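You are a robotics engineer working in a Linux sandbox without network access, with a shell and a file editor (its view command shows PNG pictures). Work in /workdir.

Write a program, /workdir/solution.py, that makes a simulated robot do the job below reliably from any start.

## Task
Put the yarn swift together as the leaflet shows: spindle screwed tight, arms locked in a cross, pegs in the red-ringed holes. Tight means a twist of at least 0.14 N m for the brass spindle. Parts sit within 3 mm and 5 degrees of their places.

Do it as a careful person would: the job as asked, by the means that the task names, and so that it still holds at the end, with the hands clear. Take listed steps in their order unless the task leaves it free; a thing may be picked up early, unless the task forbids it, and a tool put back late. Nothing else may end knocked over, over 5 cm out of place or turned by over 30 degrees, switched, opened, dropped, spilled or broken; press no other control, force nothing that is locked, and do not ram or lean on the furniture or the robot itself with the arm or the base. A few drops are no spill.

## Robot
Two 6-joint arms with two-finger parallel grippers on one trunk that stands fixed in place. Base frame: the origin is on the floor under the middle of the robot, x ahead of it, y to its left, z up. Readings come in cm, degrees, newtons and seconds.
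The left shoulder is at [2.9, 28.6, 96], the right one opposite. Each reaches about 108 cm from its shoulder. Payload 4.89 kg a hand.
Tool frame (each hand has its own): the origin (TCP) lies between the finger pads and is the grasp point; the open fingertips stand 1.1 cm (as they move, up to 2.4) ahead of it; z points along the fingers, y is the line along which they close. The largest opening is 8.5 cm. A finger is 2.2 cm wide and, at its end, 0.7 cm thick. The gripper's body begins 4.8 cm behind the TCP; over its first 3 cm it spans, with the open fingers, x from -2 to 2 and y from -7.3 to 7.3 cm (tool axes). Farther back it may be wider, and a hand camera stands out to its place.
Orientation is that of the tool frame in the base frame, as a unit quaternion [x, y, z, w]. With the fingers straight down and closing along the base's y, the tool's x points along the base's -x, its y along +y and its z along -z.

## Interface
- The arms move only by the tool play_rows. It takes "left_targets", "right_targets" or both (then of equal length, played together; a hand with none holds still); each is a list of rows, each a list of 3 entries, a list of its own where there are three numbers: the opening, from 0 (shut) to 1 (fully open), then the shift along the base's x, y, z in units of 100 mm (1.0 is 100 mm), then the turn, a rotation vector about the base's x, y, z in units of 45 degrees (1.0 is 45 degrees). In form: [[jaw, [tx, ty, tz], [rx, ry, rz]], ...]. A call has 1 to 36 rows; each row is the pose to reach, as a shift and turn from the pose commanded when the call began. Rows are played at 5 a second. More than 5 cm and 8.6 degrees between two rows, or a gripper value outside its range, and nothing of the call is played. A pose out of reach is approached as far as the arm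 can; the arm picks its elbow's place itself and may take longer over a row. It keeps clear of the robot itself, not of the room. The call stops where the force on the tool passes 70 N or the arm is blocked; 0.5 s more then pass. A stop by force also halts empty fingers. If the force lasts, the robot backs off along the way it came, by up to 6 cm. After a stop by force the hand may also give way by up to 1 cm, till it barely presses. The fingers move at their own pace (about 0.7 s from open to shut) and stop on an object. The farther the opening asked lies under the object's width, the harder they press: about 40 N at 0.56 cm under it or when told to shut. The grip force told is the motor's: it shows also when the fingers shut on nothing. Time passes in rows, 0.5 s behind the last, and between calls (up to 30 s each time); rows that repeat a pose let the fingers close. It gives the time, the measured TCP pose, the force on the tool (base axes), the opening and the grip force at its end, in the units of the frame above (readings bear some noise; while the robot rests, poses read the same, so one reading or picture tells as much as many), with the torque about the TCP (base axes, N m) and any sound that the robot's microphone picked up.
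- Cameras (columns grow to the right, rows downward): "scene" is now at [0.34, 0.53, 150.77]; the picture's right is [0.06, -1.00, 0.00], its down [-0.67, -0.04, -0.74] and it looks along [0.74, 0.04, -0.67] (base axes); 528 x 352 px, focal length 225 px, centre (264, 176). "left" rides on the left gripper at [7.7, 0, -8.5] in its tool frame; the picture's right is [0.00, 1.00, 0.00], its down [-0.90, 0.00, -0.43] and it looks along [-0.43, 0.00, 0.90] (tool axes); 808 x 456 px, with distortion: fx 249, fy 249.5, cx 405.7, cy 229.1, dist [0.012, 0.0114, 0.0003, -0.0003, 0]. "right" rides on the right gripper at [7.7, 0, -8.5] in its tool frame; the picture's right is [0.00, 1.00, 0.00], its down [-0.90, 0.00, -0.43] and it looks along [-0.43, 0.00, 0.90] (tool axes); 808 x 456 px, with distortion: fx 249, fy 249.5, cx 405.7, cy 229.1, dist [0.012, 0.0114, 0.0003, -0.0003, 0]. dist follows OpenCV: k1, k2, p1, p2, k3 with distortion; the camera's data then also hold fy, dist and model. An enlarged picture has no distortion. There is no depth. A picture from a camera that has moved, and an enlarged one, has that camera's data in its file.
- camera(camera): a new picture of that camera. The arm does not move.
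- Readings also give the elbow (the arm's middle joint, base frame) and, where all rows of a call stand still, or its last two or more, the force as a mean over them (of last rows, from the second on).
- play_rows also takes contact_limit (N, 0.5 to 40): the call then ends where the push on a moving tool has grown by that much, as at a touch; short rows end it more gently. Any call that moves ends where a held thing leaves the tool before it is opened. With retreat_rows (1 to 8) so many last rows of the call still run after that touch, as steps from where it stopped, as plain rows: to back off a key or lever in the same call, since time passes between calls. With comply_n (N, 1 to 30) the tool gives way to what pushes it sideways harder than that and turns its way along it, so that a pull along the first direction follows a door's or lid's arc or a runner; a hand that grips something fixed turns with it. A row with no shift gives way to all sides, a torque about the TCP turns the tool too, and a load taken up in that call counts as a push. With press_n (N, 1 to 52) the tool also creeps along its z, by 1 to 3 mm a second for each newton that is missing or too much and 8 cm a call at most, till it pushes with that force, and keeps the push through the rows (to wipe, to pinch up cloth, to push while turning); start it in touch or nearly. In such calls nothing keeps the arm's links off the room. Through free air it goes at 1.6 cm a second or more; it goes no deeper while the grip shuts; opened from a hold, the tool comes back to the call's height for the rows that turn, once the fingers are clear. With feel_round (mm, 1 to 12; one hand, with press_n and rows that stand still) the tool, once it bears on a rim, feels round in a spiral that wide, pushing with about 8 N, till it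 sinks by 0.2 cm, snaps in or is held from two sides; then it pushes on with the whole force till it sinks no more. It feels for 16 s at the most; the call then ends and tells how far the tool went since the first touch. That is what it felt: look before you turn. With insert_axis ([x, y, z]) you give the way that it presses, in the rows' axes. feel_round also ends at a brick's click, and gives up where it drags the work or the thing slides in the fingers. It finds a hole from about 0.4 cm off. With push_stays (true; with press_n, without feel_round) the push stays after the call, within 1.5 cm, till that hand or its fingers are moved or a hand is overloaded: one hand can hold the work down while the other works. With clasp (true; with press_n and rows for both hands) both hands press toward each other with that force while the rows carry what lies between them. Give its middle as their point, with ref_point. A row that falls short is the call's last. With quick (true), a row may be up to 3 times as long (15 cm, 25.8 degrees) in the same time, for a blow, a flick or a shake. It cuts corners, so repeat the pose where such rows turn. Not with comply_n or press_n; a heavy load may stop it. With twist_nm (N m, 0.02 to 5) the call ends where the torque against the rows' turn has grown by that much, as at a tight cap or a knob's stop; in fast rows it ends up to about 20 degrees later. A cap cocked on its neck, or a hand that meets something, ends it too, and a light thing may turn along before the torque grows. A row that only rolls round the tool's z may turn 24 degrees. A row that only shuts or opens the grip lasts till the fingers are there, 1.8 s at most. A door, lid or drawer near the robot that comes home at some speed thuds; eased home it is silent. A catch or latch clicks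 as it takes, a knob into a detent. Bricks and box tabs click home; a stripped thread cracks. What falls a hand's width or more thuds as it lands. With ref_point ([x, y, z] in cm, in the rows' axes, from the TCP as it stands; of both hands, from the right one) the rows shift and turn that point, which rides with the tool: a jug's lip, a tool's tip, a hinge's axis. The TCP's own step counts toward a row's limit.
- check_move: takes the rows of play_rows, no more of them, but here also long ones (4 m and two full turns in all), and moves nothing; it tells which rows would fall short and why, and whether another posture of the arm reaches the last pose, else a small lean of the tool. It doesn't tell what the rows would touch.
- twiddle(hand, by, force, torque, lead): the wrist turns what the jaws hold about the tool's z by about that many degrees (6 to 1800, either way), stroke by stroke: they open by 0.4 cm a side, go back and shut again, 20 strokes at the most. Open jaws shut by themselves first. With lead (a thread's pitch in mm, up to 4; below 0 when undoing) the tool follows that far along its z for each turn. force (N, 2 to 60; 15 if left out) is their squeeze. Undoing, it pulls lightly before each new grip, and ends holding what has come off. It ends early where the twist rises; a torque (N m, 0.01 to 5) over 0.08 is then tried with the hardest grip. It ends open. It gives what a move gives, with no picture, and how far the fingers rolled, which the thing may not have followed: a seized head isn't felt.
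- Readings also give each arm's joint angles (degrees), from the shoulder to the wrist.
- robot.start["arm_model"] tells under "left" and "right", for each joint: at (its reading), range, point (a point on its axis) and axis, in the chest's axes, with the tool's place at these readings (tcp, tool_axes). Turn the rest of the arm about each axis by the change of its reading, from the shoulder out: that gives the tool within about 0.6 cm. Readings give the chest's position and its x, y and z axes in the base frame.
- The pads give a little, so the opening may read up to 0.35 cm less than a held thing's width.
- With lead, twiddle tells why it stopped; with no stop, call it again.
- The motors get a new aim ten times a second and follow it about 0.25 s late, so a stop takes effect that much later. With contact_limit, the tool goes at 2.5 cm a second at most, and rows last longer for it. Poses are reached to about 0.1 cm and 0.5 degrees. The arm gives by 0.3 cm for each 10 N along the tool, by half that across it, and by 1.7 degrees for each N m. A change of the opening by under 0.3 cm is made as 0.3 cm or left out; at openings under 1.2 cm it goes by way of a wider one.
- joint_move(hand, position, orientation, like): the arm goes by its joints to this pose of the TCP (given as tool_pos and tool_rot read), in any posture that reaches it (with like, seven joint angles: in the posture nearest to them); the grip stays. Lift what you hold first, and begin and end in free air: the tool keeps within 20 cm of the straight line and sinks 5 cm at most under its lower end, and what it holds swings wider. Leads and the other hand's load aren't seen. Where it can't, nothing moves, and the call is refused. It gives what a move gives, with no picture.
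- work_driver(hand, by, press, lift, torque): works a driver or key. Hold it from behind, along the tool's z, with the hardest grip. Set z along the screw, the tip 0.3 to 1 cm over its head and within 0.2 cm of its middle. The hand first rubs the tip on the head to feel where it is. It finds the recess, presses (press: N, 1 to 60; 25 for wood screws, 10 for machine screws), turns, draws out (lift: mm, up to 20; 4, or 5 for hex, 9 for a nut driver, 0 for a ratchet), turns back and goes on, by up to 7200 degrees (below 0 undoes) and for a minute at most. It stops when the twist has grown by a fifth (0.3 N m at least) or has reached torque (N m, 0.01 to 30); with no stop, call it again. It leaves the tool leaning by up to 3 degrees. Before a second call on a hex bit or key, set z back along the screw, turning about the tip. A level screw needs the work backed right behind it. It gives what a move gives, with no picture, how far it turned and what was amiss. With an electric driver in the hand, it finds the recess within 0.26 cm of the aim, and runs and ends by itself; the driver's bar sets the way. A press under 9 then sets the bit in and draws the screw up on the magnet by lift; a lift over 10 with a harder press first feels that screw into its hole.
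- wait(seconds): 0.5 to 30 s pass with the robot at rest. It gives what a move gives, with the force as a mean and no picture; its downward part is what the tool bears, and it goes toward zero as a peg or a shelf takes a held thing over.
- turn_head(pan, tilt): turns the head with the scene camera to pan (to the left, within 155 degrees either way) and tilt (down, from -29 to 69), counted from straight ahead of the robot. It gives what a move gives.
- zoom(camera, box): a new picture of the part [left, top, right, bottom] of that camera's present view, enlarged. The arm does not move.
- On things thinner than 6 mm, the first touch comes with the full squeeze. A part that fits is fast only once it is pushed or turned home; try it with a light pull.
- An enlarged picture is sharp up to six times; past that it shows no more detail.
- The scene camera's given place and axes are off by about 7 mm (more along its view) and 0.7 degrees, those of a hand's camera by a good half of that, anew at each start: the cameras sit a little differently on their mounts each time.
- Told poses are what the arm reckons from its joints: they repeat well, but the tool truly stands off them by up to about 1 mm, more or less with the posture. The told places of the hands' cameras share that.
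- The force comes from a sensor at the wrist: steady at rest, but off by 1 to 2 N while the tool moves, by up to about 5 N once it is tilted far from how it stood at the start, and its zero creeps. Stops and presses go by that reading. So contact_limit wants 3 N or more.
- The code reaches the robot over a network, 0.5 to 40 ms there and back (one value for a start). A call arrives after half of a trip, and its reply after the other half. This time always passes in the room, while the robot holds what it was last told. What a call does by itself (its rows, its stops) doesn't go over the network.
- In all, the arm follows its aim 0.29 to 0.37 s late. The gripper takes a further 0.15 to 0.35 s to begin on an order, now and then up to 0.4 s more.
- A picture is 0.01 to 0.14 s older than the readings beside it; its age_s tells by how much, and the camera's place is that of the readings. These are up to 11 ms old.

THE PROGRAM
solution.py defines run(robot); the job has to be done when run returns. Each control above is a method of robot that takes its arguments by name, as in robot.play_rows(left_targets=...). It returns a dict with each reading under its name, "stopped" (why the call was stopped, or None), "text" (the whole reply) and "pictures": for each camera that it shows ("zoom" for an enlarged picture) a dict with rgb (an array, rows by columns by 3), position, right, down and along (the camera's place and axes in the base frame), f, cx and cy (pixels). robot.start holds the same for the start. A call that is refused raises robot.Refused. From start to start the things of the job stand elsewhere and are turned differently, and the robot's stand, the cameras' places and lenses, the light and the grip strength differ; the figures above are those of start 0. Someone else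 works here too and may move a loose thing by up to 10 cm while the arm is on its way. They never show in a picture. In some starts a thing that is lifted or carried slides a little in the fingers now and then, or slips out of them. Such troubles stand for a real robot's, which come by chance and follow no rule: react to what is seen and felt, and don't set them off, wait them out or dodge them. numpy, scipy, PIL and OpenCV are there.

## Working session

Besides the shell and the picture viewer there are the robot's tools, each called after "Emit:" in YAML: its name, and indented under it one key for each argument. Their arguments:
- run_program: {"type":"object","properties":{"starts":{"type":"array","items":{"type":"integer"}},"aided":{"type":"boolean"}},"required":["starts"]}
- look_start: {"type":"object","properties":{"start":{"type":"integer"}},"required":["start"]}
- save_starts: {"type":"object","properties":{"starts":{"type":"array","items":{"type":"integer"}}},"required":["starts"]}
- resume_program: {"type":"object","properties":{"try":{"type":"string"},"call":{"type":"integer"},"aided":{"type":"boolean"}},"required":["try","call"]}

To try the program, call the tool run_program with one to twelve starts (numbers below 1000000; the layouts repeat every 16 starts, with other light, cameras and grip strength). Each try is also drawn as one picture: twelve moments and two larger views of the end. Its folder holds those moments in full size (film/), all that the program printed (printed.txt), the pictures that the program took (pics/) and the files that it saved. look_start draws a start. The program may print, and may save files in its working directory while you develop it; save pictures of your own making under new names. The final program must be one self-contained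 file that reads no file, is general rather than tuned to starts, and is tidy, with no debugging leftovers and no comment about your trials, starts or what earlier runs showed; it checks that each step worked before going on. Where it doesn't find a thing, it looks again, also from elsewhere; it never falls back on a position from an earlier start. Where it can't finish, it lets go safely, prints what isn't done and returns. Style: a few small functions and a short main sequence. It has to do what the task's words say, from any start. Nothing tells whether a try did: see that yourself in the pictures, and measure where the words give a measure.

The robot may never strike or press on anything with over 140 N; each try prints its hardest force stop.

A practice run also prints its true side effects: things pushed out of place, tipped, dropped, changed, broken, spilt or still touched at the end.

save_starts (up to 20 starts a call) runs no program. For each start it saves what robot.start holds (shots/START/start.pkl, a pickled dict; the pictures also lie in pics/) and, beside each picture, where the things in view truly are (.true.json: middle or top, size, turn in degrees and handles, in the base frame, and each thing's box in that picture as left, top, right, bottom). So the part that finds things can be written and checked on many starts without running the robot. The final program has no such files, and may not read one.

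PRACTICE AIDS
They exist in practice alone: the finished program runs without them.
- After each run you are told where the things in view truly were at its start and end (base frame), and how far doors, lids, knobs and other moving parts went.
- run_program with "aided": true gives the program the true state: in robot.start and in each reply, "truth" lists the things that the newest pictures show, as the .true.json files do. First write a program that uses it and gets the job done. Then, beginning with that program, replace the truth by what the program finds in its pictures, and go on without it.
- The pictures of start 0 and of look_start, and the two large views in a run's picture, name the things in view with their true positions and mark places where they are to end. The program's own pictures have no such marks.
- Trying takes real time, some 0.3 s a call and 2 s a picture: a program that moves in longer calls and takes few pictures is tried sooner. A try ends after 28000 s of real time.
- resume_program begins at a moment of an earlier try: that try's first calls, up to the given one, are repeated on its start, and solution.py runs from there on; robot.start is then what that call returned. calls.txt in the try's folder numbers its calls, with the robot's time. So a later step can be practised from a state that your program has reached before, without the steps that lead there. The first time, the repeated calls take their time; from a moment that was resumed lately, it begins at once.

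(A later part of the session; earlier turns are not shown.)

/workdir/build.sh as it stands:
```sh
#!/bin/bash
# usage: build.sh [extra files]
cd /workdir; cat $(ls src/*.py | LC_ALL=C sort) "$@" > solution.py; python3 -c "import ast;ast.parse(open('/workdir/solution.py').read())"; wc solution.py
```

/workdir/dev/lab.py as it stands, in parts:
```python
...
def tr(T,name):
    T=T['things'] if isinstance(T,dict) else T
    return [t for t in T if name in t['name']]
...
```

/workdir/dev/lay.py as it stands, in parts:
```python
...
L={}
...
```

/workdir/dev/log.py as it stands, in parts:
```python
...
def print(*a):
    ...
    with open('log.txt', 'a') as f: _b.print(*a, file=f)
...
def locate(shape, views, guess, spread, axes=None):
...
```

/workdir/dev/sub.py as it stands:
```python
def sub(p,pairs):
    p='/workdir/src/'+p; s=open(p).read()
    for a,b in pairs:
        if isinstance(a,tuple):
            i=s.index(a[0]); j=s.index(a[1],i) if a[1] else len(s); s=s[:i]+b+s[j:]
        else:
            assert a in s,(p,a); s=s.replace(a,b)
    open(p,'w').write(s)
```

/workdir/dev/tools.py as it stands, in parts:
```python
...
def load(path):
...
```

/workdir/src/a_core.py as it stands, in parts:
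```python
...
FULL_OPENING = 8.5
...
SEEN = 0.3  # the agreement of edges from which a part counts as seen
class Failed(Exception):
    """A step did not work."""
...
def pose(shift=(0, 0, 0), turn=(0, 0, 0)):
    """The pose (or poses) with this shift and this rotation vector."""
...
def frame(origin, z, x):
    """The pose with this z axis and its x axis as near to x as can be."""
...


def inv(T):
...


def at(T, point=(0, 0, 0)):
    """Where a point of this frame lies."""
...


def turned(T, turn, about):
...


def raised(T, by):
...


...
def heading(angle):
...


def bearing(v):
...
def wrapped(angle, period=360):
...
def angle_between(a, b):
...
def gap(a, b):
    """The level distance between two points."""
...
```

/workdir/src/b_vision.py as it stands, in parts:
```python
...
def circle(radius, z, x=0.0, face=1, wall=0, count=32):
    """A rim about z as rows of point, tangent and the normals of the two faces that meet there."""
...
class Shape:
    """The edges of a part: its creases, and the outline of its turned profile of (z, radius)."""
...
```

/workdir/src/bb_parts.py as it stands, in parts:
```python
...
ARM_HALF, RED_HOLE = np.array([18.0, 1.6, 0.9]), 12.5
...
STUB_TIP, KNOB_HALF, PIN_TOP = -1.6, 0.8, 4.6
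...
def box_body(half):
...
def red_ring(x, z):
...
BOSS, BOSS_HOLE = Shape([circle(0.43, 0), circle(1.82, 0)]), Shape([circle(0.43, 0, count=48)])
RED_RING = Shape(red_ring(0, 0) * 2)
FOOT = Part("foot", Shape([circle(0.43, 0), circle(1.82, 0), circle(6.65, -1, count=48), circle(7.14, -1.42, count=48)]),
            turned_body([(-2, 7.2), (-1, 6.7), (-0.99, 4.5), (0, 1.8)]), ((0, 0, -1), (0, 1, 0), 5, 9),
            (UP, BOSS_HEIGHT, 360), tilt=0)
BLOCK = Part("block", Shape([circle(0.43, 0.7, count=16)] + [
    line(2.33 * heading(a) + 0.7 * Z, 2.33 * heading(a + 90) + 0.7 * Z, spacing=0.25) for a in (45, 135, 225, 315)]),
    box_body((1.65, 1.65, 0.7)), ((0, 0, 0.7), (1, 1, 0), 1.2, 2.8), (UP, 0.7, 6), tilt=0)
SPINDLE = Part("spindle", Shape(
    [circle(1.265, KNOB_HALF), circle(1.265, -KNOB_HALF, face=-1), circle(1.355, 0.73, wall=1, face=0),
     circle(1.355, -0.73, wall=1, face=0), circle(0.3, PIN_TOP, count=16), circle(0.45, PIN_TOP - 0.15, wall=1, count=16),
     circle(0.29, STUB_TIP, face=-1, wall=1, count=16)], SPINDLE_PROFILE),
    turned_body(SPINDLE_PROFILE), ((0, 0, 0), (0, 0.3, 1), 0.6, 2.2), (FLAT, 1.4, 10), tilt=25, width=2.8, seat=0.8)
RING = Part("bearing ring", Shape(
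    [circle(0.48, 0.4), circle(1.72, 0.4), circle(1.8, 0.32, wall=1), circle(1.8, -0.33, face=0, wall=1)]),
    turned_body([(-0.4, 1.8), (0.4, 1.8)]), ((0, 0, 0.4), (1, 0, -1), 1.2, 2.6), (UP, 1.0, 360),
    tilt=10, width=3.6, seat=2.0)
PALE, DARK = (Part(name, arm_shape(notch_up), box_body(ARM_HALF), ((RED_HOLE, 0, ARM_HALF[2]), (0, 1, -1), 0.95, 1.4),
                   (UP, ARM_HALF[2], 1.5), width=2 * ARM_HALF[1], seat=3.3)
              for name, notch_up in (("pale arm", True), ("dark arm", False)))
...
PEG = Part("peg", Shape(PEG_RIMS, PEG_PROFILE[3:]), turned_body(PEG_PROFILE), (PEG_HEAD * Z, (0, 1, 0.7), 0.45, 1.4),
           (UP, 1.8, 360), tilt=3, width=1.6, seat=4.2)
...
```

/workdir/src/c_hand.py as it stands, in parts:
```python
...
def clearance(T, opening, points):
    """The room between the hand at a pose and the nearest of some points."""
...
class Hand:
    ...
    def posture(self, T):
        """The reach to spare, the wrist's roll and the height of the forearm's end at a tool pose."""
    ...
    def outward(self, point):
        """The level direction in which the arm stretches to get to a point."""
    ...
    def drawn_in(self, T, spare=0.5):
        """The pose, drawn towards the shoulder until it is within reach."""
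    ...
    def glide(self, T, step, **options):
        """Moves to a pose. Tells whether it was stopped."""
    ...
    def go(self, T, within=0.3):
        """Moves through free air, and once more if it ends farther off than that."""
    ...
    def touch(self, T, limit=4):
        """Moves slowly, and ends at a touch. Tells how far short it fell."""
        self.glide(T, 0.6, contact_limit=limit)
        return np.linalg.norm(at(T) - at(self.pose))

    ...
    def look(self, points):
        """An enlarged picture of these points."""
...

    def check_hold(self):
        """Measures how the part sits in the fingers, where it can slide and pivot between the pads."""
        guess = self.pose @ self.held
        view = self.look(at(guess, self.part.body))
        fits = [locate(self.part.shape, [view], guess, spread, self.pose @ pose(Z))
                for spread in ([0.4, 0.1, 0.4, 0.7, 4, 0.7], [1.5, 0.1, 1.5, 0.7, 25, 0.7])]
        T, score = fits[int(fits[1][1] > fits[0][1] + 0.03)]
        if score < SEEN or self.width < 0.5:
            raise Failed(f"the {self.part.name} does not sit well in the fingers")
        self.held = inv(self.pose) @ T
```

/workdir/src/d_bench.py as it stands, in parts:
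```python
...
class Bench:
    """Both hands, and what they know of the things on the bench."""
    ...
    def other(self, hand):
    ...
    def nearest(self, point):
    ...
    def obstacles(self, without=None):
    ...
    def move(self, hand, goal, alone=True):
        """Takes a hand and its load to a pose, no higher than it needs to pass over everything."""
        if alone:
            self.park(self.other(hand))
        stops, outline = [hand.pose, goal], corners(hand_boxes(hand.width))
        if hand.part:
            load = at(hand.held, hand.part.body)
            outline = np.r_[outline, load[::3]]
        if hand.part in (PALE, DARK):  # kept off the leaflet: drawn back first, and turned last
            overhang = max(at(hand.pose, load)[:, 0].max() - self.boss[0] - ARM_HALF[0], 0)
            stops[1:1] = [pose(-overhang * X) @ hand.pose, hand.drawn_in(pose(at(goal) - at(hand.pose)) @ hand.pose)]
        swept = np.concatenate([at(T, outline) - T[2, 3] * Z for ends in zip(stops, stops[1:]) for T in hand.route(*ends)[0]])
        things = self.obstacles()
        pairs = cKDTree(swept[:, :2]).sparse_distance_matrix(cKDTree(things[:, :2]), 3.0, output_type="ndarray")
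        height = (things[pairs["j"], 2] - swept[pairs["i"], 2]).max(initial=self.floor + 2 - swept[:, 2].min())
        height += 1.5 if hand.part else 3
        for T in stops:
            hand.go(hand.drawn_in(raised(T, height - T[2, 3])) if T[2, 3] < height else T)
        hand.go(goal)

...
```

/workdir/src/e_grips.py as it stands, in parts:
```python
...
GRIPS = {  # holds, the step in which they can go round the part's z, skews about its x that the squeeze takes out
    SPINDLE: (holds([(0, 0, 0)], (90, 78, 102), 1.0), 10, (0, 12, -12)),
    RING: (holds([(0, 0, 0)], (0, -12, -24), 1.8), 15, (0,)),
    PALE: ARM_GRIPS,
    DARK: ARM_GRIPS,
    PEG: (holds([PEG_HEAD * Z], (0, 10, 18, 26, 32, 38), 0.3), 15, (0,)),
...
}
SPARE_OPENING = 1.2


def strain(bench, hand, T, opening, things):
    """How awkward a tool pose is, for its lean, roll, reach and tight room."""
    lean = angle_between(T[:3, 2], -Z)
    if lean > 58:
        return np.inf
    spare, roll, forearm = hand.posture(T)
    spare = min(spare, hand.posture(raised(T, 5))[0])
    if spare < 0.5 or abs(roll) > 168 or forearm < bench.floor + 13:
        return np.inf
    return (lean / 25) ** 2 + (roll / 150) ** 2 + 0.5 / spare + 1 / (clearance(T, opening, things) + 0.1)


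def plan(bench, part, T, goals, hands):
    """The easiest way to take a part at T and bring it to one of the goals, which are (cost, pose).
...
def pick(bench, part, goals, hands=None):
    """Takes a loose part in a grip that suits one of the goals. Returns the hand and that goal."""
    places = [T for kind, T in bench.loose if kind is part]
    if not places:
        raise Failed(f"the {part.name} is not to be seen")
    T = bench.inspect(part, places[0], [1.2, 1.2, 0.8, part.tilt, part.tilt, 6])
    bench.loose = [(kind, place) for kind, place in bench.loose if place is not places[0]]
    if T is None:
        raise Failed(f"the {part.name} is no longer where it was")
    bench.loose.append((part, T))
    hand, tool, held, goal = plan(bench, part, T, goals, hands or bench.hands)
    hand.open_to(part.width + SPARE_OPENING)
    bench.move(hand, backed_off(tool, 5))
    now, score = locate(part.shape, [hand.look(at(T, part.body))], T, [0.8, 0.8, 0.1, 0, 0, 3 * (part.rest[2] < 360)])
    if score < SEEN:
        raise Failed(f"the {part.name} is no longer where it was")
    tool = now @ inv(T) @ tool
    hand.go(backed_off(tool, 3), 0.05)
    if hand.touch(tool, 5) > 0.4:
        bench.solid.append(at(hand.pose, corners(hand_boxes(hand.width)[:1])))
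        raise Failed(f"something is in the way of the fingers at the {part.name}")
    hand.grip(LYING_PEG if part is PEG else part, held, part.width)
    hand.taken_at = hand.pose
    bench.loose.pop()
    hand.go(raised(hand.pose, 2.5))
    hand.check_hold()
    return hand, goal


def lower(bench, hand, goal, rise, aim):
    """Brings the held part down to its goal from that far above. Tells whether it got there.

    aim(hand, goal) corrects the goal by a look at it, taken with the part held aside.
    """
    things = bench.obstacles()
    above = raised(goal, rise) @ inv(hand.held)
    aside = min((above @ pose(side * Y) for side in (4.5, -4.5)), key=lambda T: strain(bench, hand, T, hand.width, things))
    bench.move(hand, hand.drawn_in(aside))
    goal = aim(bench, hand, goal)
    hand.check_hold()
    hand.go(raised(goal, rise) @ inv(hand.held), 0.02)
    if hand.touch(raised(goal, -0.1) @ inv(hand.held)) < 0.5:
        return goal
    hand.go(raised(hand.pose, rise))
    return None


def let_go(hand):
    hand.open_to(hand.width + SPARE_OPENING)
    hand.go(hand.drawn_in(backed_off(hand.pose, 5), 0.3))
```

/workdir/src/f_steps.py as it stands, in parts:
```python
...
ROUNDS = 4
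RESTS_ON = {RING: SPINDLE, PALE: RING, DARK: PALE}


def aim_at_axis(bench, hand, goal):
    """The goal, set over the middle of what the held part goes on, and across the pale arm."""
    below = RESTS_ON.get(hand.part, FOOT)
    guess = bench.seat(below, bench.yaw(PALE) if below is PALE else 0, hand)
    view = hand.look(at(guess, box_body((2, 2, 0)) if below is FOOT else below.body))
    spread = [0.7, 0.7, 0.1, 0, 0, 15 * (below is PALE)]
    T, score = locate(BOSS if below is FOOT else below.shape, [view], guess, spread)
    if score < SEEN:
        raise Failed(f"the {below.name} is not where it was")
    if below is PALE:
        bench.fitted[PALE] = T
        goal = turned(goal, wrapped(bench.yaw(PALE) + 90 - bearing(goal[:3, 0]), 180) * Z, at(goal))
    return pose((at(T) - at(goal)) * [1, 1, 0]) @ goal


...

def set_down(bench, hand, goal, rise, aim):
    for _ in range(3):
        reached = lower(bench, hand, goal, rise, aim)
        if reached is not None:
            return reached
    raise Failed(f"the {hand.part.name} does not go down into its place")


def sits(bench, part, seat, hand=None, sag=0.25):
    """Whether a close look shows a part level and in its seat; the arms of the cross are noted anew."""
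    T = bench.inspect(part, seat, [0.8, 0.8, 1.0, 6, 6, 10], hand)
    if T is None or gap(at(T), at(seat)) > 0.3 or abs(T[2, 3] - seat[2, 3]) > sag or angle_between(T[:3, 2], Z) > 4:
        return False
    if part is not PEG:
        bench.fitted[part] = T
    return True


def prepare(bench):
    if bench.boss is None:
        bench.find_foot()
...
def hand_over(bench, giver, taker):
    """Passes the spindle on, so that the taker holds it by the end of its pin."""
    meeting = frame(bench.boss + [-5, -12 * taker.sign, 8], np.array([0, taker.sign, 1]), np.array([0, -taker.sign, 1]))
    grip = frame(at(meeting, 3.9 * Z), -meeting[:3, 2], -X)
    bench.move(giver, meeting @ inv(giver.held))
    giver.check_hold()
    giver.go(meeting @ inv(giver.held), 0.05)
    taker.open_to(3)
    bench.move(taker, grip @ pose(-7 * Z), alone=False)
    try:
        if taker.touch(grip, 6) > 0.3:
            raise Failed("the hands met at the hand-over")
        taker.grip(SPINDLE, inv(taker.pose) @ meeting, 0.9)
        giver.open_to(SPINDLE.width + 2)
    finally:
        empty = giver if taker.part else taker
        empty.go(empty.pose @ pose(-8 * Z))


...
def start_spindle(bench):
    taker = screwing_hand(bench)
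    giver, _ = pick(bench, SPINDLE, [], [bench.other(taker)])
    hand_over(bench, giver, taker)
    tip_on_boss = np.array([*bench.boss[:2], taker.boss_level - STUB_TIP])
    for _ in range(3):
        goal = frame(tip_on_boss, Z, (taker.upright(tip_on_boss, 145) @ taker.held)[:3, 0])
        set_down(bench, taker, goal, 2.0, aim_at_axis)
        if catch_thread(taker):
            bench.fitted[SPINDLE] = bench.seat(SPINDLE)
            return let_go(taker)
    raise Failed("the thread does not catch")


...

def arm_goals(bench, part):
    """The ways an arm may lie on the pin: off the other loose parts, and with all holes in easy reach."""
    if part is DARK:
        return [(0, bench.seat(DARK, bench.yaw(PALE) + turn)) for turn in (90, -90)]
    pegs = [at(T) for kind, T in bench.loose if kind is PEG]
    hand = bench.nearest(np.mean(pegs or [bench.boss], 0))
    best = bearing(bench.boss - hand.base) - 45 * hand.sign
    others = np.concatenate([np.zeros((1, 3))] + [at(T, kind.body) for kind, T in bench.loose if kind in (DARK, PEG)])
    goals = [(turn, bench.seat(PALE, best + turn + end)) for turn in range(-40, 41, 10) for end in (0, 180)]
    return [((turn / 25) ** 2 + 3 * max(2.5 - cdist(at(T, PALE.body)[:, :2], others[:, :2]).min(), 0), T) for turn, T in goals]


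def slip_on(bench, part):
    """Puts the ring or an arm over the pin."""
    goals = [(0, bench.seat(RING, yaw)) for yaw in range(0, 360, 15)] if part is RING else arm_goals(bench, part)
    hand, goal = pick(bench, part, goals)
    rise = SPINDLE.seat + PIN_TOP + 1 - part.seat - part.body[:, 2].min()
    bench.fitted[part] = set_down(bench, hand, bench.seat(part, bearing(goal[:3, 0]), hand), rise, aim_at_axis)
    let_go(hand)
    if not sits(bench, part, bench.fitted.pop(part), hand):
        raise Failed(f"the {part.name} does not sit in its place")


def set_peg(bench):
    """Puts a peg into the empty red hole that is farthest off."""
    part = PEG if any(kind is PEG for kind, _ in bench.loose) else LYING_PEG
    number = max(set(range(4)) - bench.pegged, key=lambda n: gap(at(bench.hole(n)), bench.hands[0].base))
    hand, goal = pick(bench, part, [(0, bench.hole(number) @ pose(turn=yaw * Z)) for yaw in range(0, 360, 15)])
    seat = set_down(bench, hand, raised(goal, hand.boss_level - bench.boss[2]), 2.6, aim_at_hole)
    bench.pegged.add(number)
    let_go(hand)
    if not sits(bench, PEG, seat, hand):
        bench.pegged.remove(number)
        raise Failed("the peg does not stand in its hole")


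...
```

```bash
cd /workdir/dev && python3 - <<'E'
from sub import sub
sub('bb_parts.py',[
("RED_RING = Shape(red_ring(0, 0) * 2)","RED_RING = Shape(red_ring(0, 0) * 2)\nPIN_END = Shape([circle(0.3, 0), circle(0.45, -0.15, wall=1)])"),
])
sub('c_hand.py',[
(("    def check_hold(self):",None),'''    def look_across(self, points):
        """A picture of far points, for which the hand only turns."""
        way = points.mean(0) - at(self.home)
        T = frame(at(self.home), way, np.cross(Z, way)) @ inv(self.mount)
        self.go(pose(at(self.home) - at(T)) @ T, 1)
        return self.look(points)

    def hold(self, more_views=()):
        """Measures the part's pose in the fingers, where it can slide and pivot between the pads."""
        guess = self.pose @ self.held
        views = [self.look(at(guess, self.part.body)), *more_views]
        fits = [locate(self.part.shape, views, guess, spread, self.pose @ pose(Z))
                for spread in ([0.4, 0.1, 0.4, 0.7, 4, 0.7], [1.5, 0.1, 1.5, 0.7, 25, 0.7])]
        T, score = fits[int(fits[1][1] > fits[0][1] + 0.05)]
        if score < SEEN or self.width < 0.5:
            raise Failed(f"the {self.part.name} does not sit well in the fingers")
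        return inv(self.pose) @ T
'''),
("""        self.glide(T, 0.6, contact_limit=limit)
        return np.linalg.norm(at(T) - at(self.pose))""","""        self.glide(T, 0.25, contact_limit=limit)
        return np.linalg.norm(at(T) - at(self.pose))"""),
])
sub('d_bench.py',[
("""            stops[1:1] = [pose(-overhang * X) @ hand.pose, hand.drawn_in(pose(at(goal) - at(hand.pose)) @ hand.pose)]
""","""            swing = bearing(hand.outward(at(goal))) - bearing(hand.outward(at(hand.pose)))
            over = pose(at(goal), swing * Z) @ pose(-at(hand.pose)) @ hand.pose
            stops[1:1] = [pose(-overhang * X) @ hand.pose, hand.drawn_in(over)]
"""),
])
sub('e_grips.py',[
("abs(roll) > 168","abs(roll) > 160"),
("[0.8, 0.8, 0.1, 0, 0, 3 * (part.rest[2] < 360)]","[0.8, 0.8, 0.05, 0, 0, 3 * (part.rest[2] < 360)]"),
("    hand.check_hold()\n    return hand, goal","    hand.hold()\n    return hand, goal"),
(("def lower(","def let_go"),'''def set_down(bench, hand, goal, rise, aim):
    """Lowers the held part to its goal from that far above, trying beside it where it sticks. Returns the goal.

    aim(bench, hand, goal) measures the goal and the hold anew, with the part held aside.
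    """
    things = bench.obstacles()
    for offset in TRIAL_OFFSETS:
        above = raised(goal, rise) @ inv(hand.held)
        sides = [above @ pose(side * Y) for side in (4.5, -4.5)]
        bench.move(hand, hand.drawn_in(min(sides, key=lambda T: strain(bench, hand, T, hand.width, things))))
        goal = aim(bench, hand, goal)
        tool = goal @ pose(offset) @ inv(hand.held)
        hand.go(raised(tool, rise), 0.02)
        if hand.touch(raised(tool, -0.1)) < 0.3:
            return goal
        hand.go(raised(tool, rise))
    raise Failed(f"the {hand.part.name} does not go down into its place")


'''),
("SPARE_OPENING = 1.2","SPARE_OPENING = 1.2\nTRIAL_OFFSETS = [0 * X] * 2 + [0.08 * heading(angle) for angle in (0, 180, 90, 270, 45, 225, 135, 315)]"),
])
sub('f_steps.py',[
("RESTS_ON = {RING: SPINDLE, PALE: RING, DARK: PALE}\n",""),
(("def aim_at_axis","def sits("),'''def spot_on(hand, shape, point, spread, name):
    """Where one of the hand's pictures shows a round, level shape that is expected near a point."""
    T, score = locate(shape, [hand.look(point + box_body((2, 2, 0)))], pose(point), [*spread, 0, 0, 0])
    if score < SEEN:
        raise Failed(f"the {name} is not where it was")
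    return at(T)


def aim_at_boss(bench, hand, goal):
    hand.held = hand.hold()
    hole = spot_on(hand, BOSS, at(bench.seat(FOOT, 0, hand)), (0.7, 0.7, 0.05), "foot")
    return pose((hole - at(goal)) * [1, 1, 0]) @ goal


def aim_at_pin(bench, hand, goal):
    hand.held = hand.hold()
    if hand.part is DARK:
        T, score = locate(PALE.shape, [hand.look(at(bench.fitted[PALE], PALE.body))], bench.fitted[PALE], [0.7, 0.7, 0.1, 0, 0, 15])
        if score < SEEN:
            raise Failed("the pale arm is not where it was")
        bench.fitted[PALE] = T
        goal = turned(goal, wrapped(bench.yaw(PALE) + 90 - bearing(goal[:3, 0]), 180) * Z, at(goal))
    pin = spot_on(hand, PIN_END, at(bench.seat(SPINDLE, 0, hand), PIN_TOP * Z), (0.7, 0.7, 0.03), "pin")
    bench.boss[:2] = pin[:2]
    return pose((pin - at(goal)) * [1, 1, 0]) @ goal


def aim_at_ring(bench, hand, goal):
    """The hand's own camera looks along the peg, so the other one tells its slant and depth."""
    ring = spot_on(hand, RED_RING, at(goal), (2, 2, 0.2), "red ring")
    side = bench.other(hand).look_across(np.vstack([ring, at(hand.pose @ hand.held, PEG.body)]))
    T, score = locate(RED_RING, [side], pose(ring), [1.5, 1.5, 0, 0, 0, 0])
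    side.pose = pose(ring - at(T)) @ side.pose
    hand.held = hand.hold([side] if score > SEEN else [])
    return pose(ring - at(goal)) @ goal


'''),
("    giver.check_hold()\n","    giver.held = giver.hold()\n"),
("set_down(bench, taker, goal, 2.0, aim_at_axis)","set_down(bench, taker, goal, 2.0, aim_at_boss)"),
("rise, aim_at_axis)","rise, aim_at_pin)"),
("2.6, aim_at_hole)","2.6, aim_at_ring)"),
(("def arm_goals","def slip_on"),'''def places(bench, part, yaw):
    """The poses that the part may have once fitted, with the pale arm at this yaw; for a peg, in the first hole."""
    if part is DARK:
        return [bench.seat(DARK, yaw + turn) for turn in (90, -90)]
    seat = bench.seat(part, yaw) @ pose(RED_HOLE * X * (part is not RING))
    return [seat @ pose(turn=spin * Z) for spin in range(0, 360, 15)]


def cross_goals(bench):
    """Poses for the pale arm, priced by how near they come to loose parts and how hard they make the later steps."""
    others = np.concatenate([np.zeros((1, 3))] + [at(T, kind.body) for kind, T in bench.loose if kind in (DARK, PEG)])

    def effort(part, yaw):
        hand = bench.nearest(np.mean([at(T) for kind, T in bench.loose if kind is part] or [bench.boss], 0))
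        return min(10, *(strain(bench, hand, T @ hold, FULL_OPENING, others[:1]) + (hold[0, 3] / 8) ** 2
                         for T in places(bench, part, yaw) for hold in GRIPS[part][0]))

    goals = []
    for yaw in range(0, 180, 10):
        room = cdist(at(bench.seat(PALE, yaw), PALE.body)[:, :2], others[:, :2]).min()
        cost = 3 * max(2.5 - room, 0) + effort(DARK, yaw) + max(effort(PEG, yaw + turn) for turn in range(0, 360, 90))
        goals += [(cost, bench.seat(PALE, yaw + end)) for end in (0, 180)]
    return goals


'''),
("""    goals = [(0, bench.seat(RING, yaw)) for yaw in range(0, 360, 15)] if part is RING else arm_goals(bench, part)
""","""    goals = cross_goals(bench) if part is PALE else [(0, T) for T in places(bench, part, bench.yaw(PALE) if part is DARK else 0)]
"""),
("[(0, bench.hole(number) @ pose(turn=yaw * Z)) for yaw in range(0, 360, 15)]","[(0, T) for T in places(bench, PEG, bench.yaw(PALE) + 90 * number)]"),
])
E
cat > plan1.py <<'E'
from lab import *
from lay import L
class R:
    def __init__(s,n): s.start=pickle.load(open(f'/workdir/shots/{n}/start.pkl','rb'))
for n in range(16):
    b=Bench(R(n)); T=L[n]; b.floor=75.1
    b.boss=np.array(tr(T,'bearing')[0]['centre'])+[4,31.5,1.8]
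    for h in b.hands: h.boss_level=78.1
    arms={p:pose(tr(T,nm)[0]['centre'],tr(T,nm)[0]['yaw']*Z) for p,nm in ((PALE,'pale'),(DARK,'dark'))}
    pegs=[pose(b.boss+[-5,20.6+4.8*k,-1.2]) for k in range(4)]
    b.loose=list(arms.items())+[(PEG,P) for P in pegs]; b.solid=[at(pose(at(P)-0.7*Z),BLOCK.body) for P in pegs]+[at(pose(b.boss+[-4,-23,-2.3]),BLOCK.body)]
    b.fitted={SPINDLE:b.seat(SPINDLE),RING:b.seat(RING)}
    t=time.time(); G=cross_goals(b); out=f"{n} {b.boss[:2]} {time.time()-t:.1f}s"
    try:
        for p in (PALE,DARK):
            h,tool,held,goal=plan(b,p,arms[p],G if p is PALE else [(0,x) for x in places(b,DARK,b.yaw(PALE))],b.hands)
            out+=f" | {h.side[0]} x{held[0,3]:.1f} yaw {bearing(goal[:3,0]):.0f} sp {h.posture(tool)[0]:.1f}/{h.posture(goal@inv(held))[0]:.1f} roll {h.posture(goal@inv(held))[1]:.0f} cl {clearance(tool,4.4,b.obstacles(arms[p])):.1f}"
            b.loose=[x for x in b.loose if x[0] is not p]; b.fitted[p]=goal
        for k in range(4):
            number=max(set(range(4))-b.pegged,key=lambda n: gap(at(b.hole(n)),b.hands[0].base))
            h,tool,held,goal=plan(b,PEG,pegs[k],[(0,x) for x in places(b,PEG,b.yaw(PALE)+90*number)],b.hands)
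            out+=f" {h.side[0]}{angle_between(held[:3,2],-Z):.0f}({h.posture(goal@inv(held))[0]:.0f})"
            b.loose=[x for x in b.loose if x[1] is not pegs[k]]; b.pegged.add(number)
    except Failed as e: out+=' FAIL '+str(e)
    print(out)
E
python3 plan1.py
```

```text
0 [81.5  3. ] 1.5s | l x6.5 yaw -150 sp 1.5/3.2 roll -45 cl 9.7 | r x4.5 yaw 120 sp 4.4/4.0 roll 79 cl 10.0 r18(10) l10(3) l0(11) l0(16)
1 [81.5 -7. ] 1.4s | l x4.5 yaw -90 sp 3.2/4.3 roll -112 cl 8.4 | r x4.5 yaw -180 sp 8.6/4.6 roll 15 cl 5.6 r18(4) r10(16) l0(7) l0(11)
2 [81.5  8. ] 1.6s | l x4.5 yaw -160 sp 5.7/5.8 roll -33 cl 8.4 | r x6.5 yaw 110 sp 3.5/2.7 roll 91 cl 8.9 l10(3) l10(3) l0(16) l0(16)
3 [81.5 -2. ] 1.5s | l x4.5 yaw -170 sp 1.4/5.3 roll -31 cl 10.0 | r x4.5 yaw -80 sp 4.8/5.0 roll -78 cl 7.9 r26(4) r18(16) l0(11) l0(12)
4 [81.5  8. ] 1.4s | l x4.5 yaw -160 sp 6.1/5.8 roll -33 cl 7.6 | r x6.5 yaw 110 sp 3.5/2.6 roll 91 cl 8.9 l10(3) l10(3) l0(16) l0(16)
5 [81.5  3. ] 1.4s | l x4.5 yaw -160 sp 5.9/3.8 roll -36 cl 6.9 | r x4.5 yaw 110 sp 4.1/4.8 roll 89 cl 8.7 r18(12) l18(5) l0(13) l0(14)
6 [81.5 -2. ] 1.2s | l x4.5 yaw -140 sp 12.6/2.9 roll -59 cl 2.6 | r x4.5 yaw 130 sp 5.0/5.4 roll 66 cl 8.7 r10(6) l10(3) l0(6) l0(15)
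7 [81.5  8. ] 1.2s | l x4.5 yaw -160 sp 12.7/5.8 roll -33 cl 1.5 | r x6.5 yaw 110 sp 2.7/2.6 roll 91 cl 10.0 l10(3) l10(3) l0(16) l0(16)
8 [81.5 -2. ] 1.1s | l x6.5 yaw -90 sp 16.6/7.6 roll -107 cl 2.7 | r x4.5 yaw -180 sp 5.0/2.5 roll 18 cl 6.6 r18(2) r18(18) l0(9) l0(13)
9 [86.5 -2. ] 1.1s | l x4.5 yaw 20 sp 1.8/3.1 roll 138 cl 6.8 | r x4.5 yaw 110 sp 2.3/2.4 roll 85 cl 8.2 r18(9) l32(3) l0(6) l0(8)
10 [81.5  8. ] 1.2s | l x4.5 yaw -160 sp 3.7/5.8 roll -33 cl 10.0 | r x6.5 yaw 110 sp 3.5/2.7 roll 91 cl 8.9 l10(3) l10(3) l0(16) l0(16)
11 [86.5  8. ] 1.2s | l x4.5 yaw 90 sp 2.2/2.7 roll 73 cl 6.5 | r x8.5 yaw -0 sp 1.3/4.2 roll -154 cl 7.0 l26(3) l10(2) l0(7) l0(14)
12 [81.5 13. ] 1.4s | l x4.5 yaw -170 sp 3.6/7.1 roll -20 cl 10.0 | r x8.5 yaw 100 sp 2.8/1.9 roll 103 cl 9.5 l10(3) l10(7) l0(15) l0(20)
13 [81.5 13. ] 1.5s | l x4.5 yaw -170 sp 9.4/7.2 roll -20 cl 4.7 | r x8.5 yaw 100 sp 2.8/1.9 roll 103 cl 9.5 l10(3) l0(3) l0(15) l0(20)
14 [81.5  3. ] 1.4s | l x10.2 yaw -90 sp 11.0/13.1 roll -97 cl 1.5 | r x4.5 yaw -0 sp 4.1/7.8 roll -157 cl 6.6 l18(2) l10(4) l0(10) l0(16)
15 [81.5  3. ] 1.3s | l x4.5 yaw -160 sp 5.4/3.8 roll -36 cl 7.8 | r x4.5 yaw 110 sp 10.2/4.7 roll 89 cl 8.8 r18(12) l18(5) l0(13) l0(14)
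```

```bash
cd /workdir && ./build.sh dev/log.py && wc -l solution.py src/*.py
```

```text
 1130  7130 55378 solution.py
  1130 solution.py
    89 src/a_core.py
   177 src/b_vision.py
   138 src/bb_parts.py
   171 src/c_hand.py
   152 src/d_bench.py
   113 src/e_grips.py
   218 src/f_steps.py
  2188 total
```

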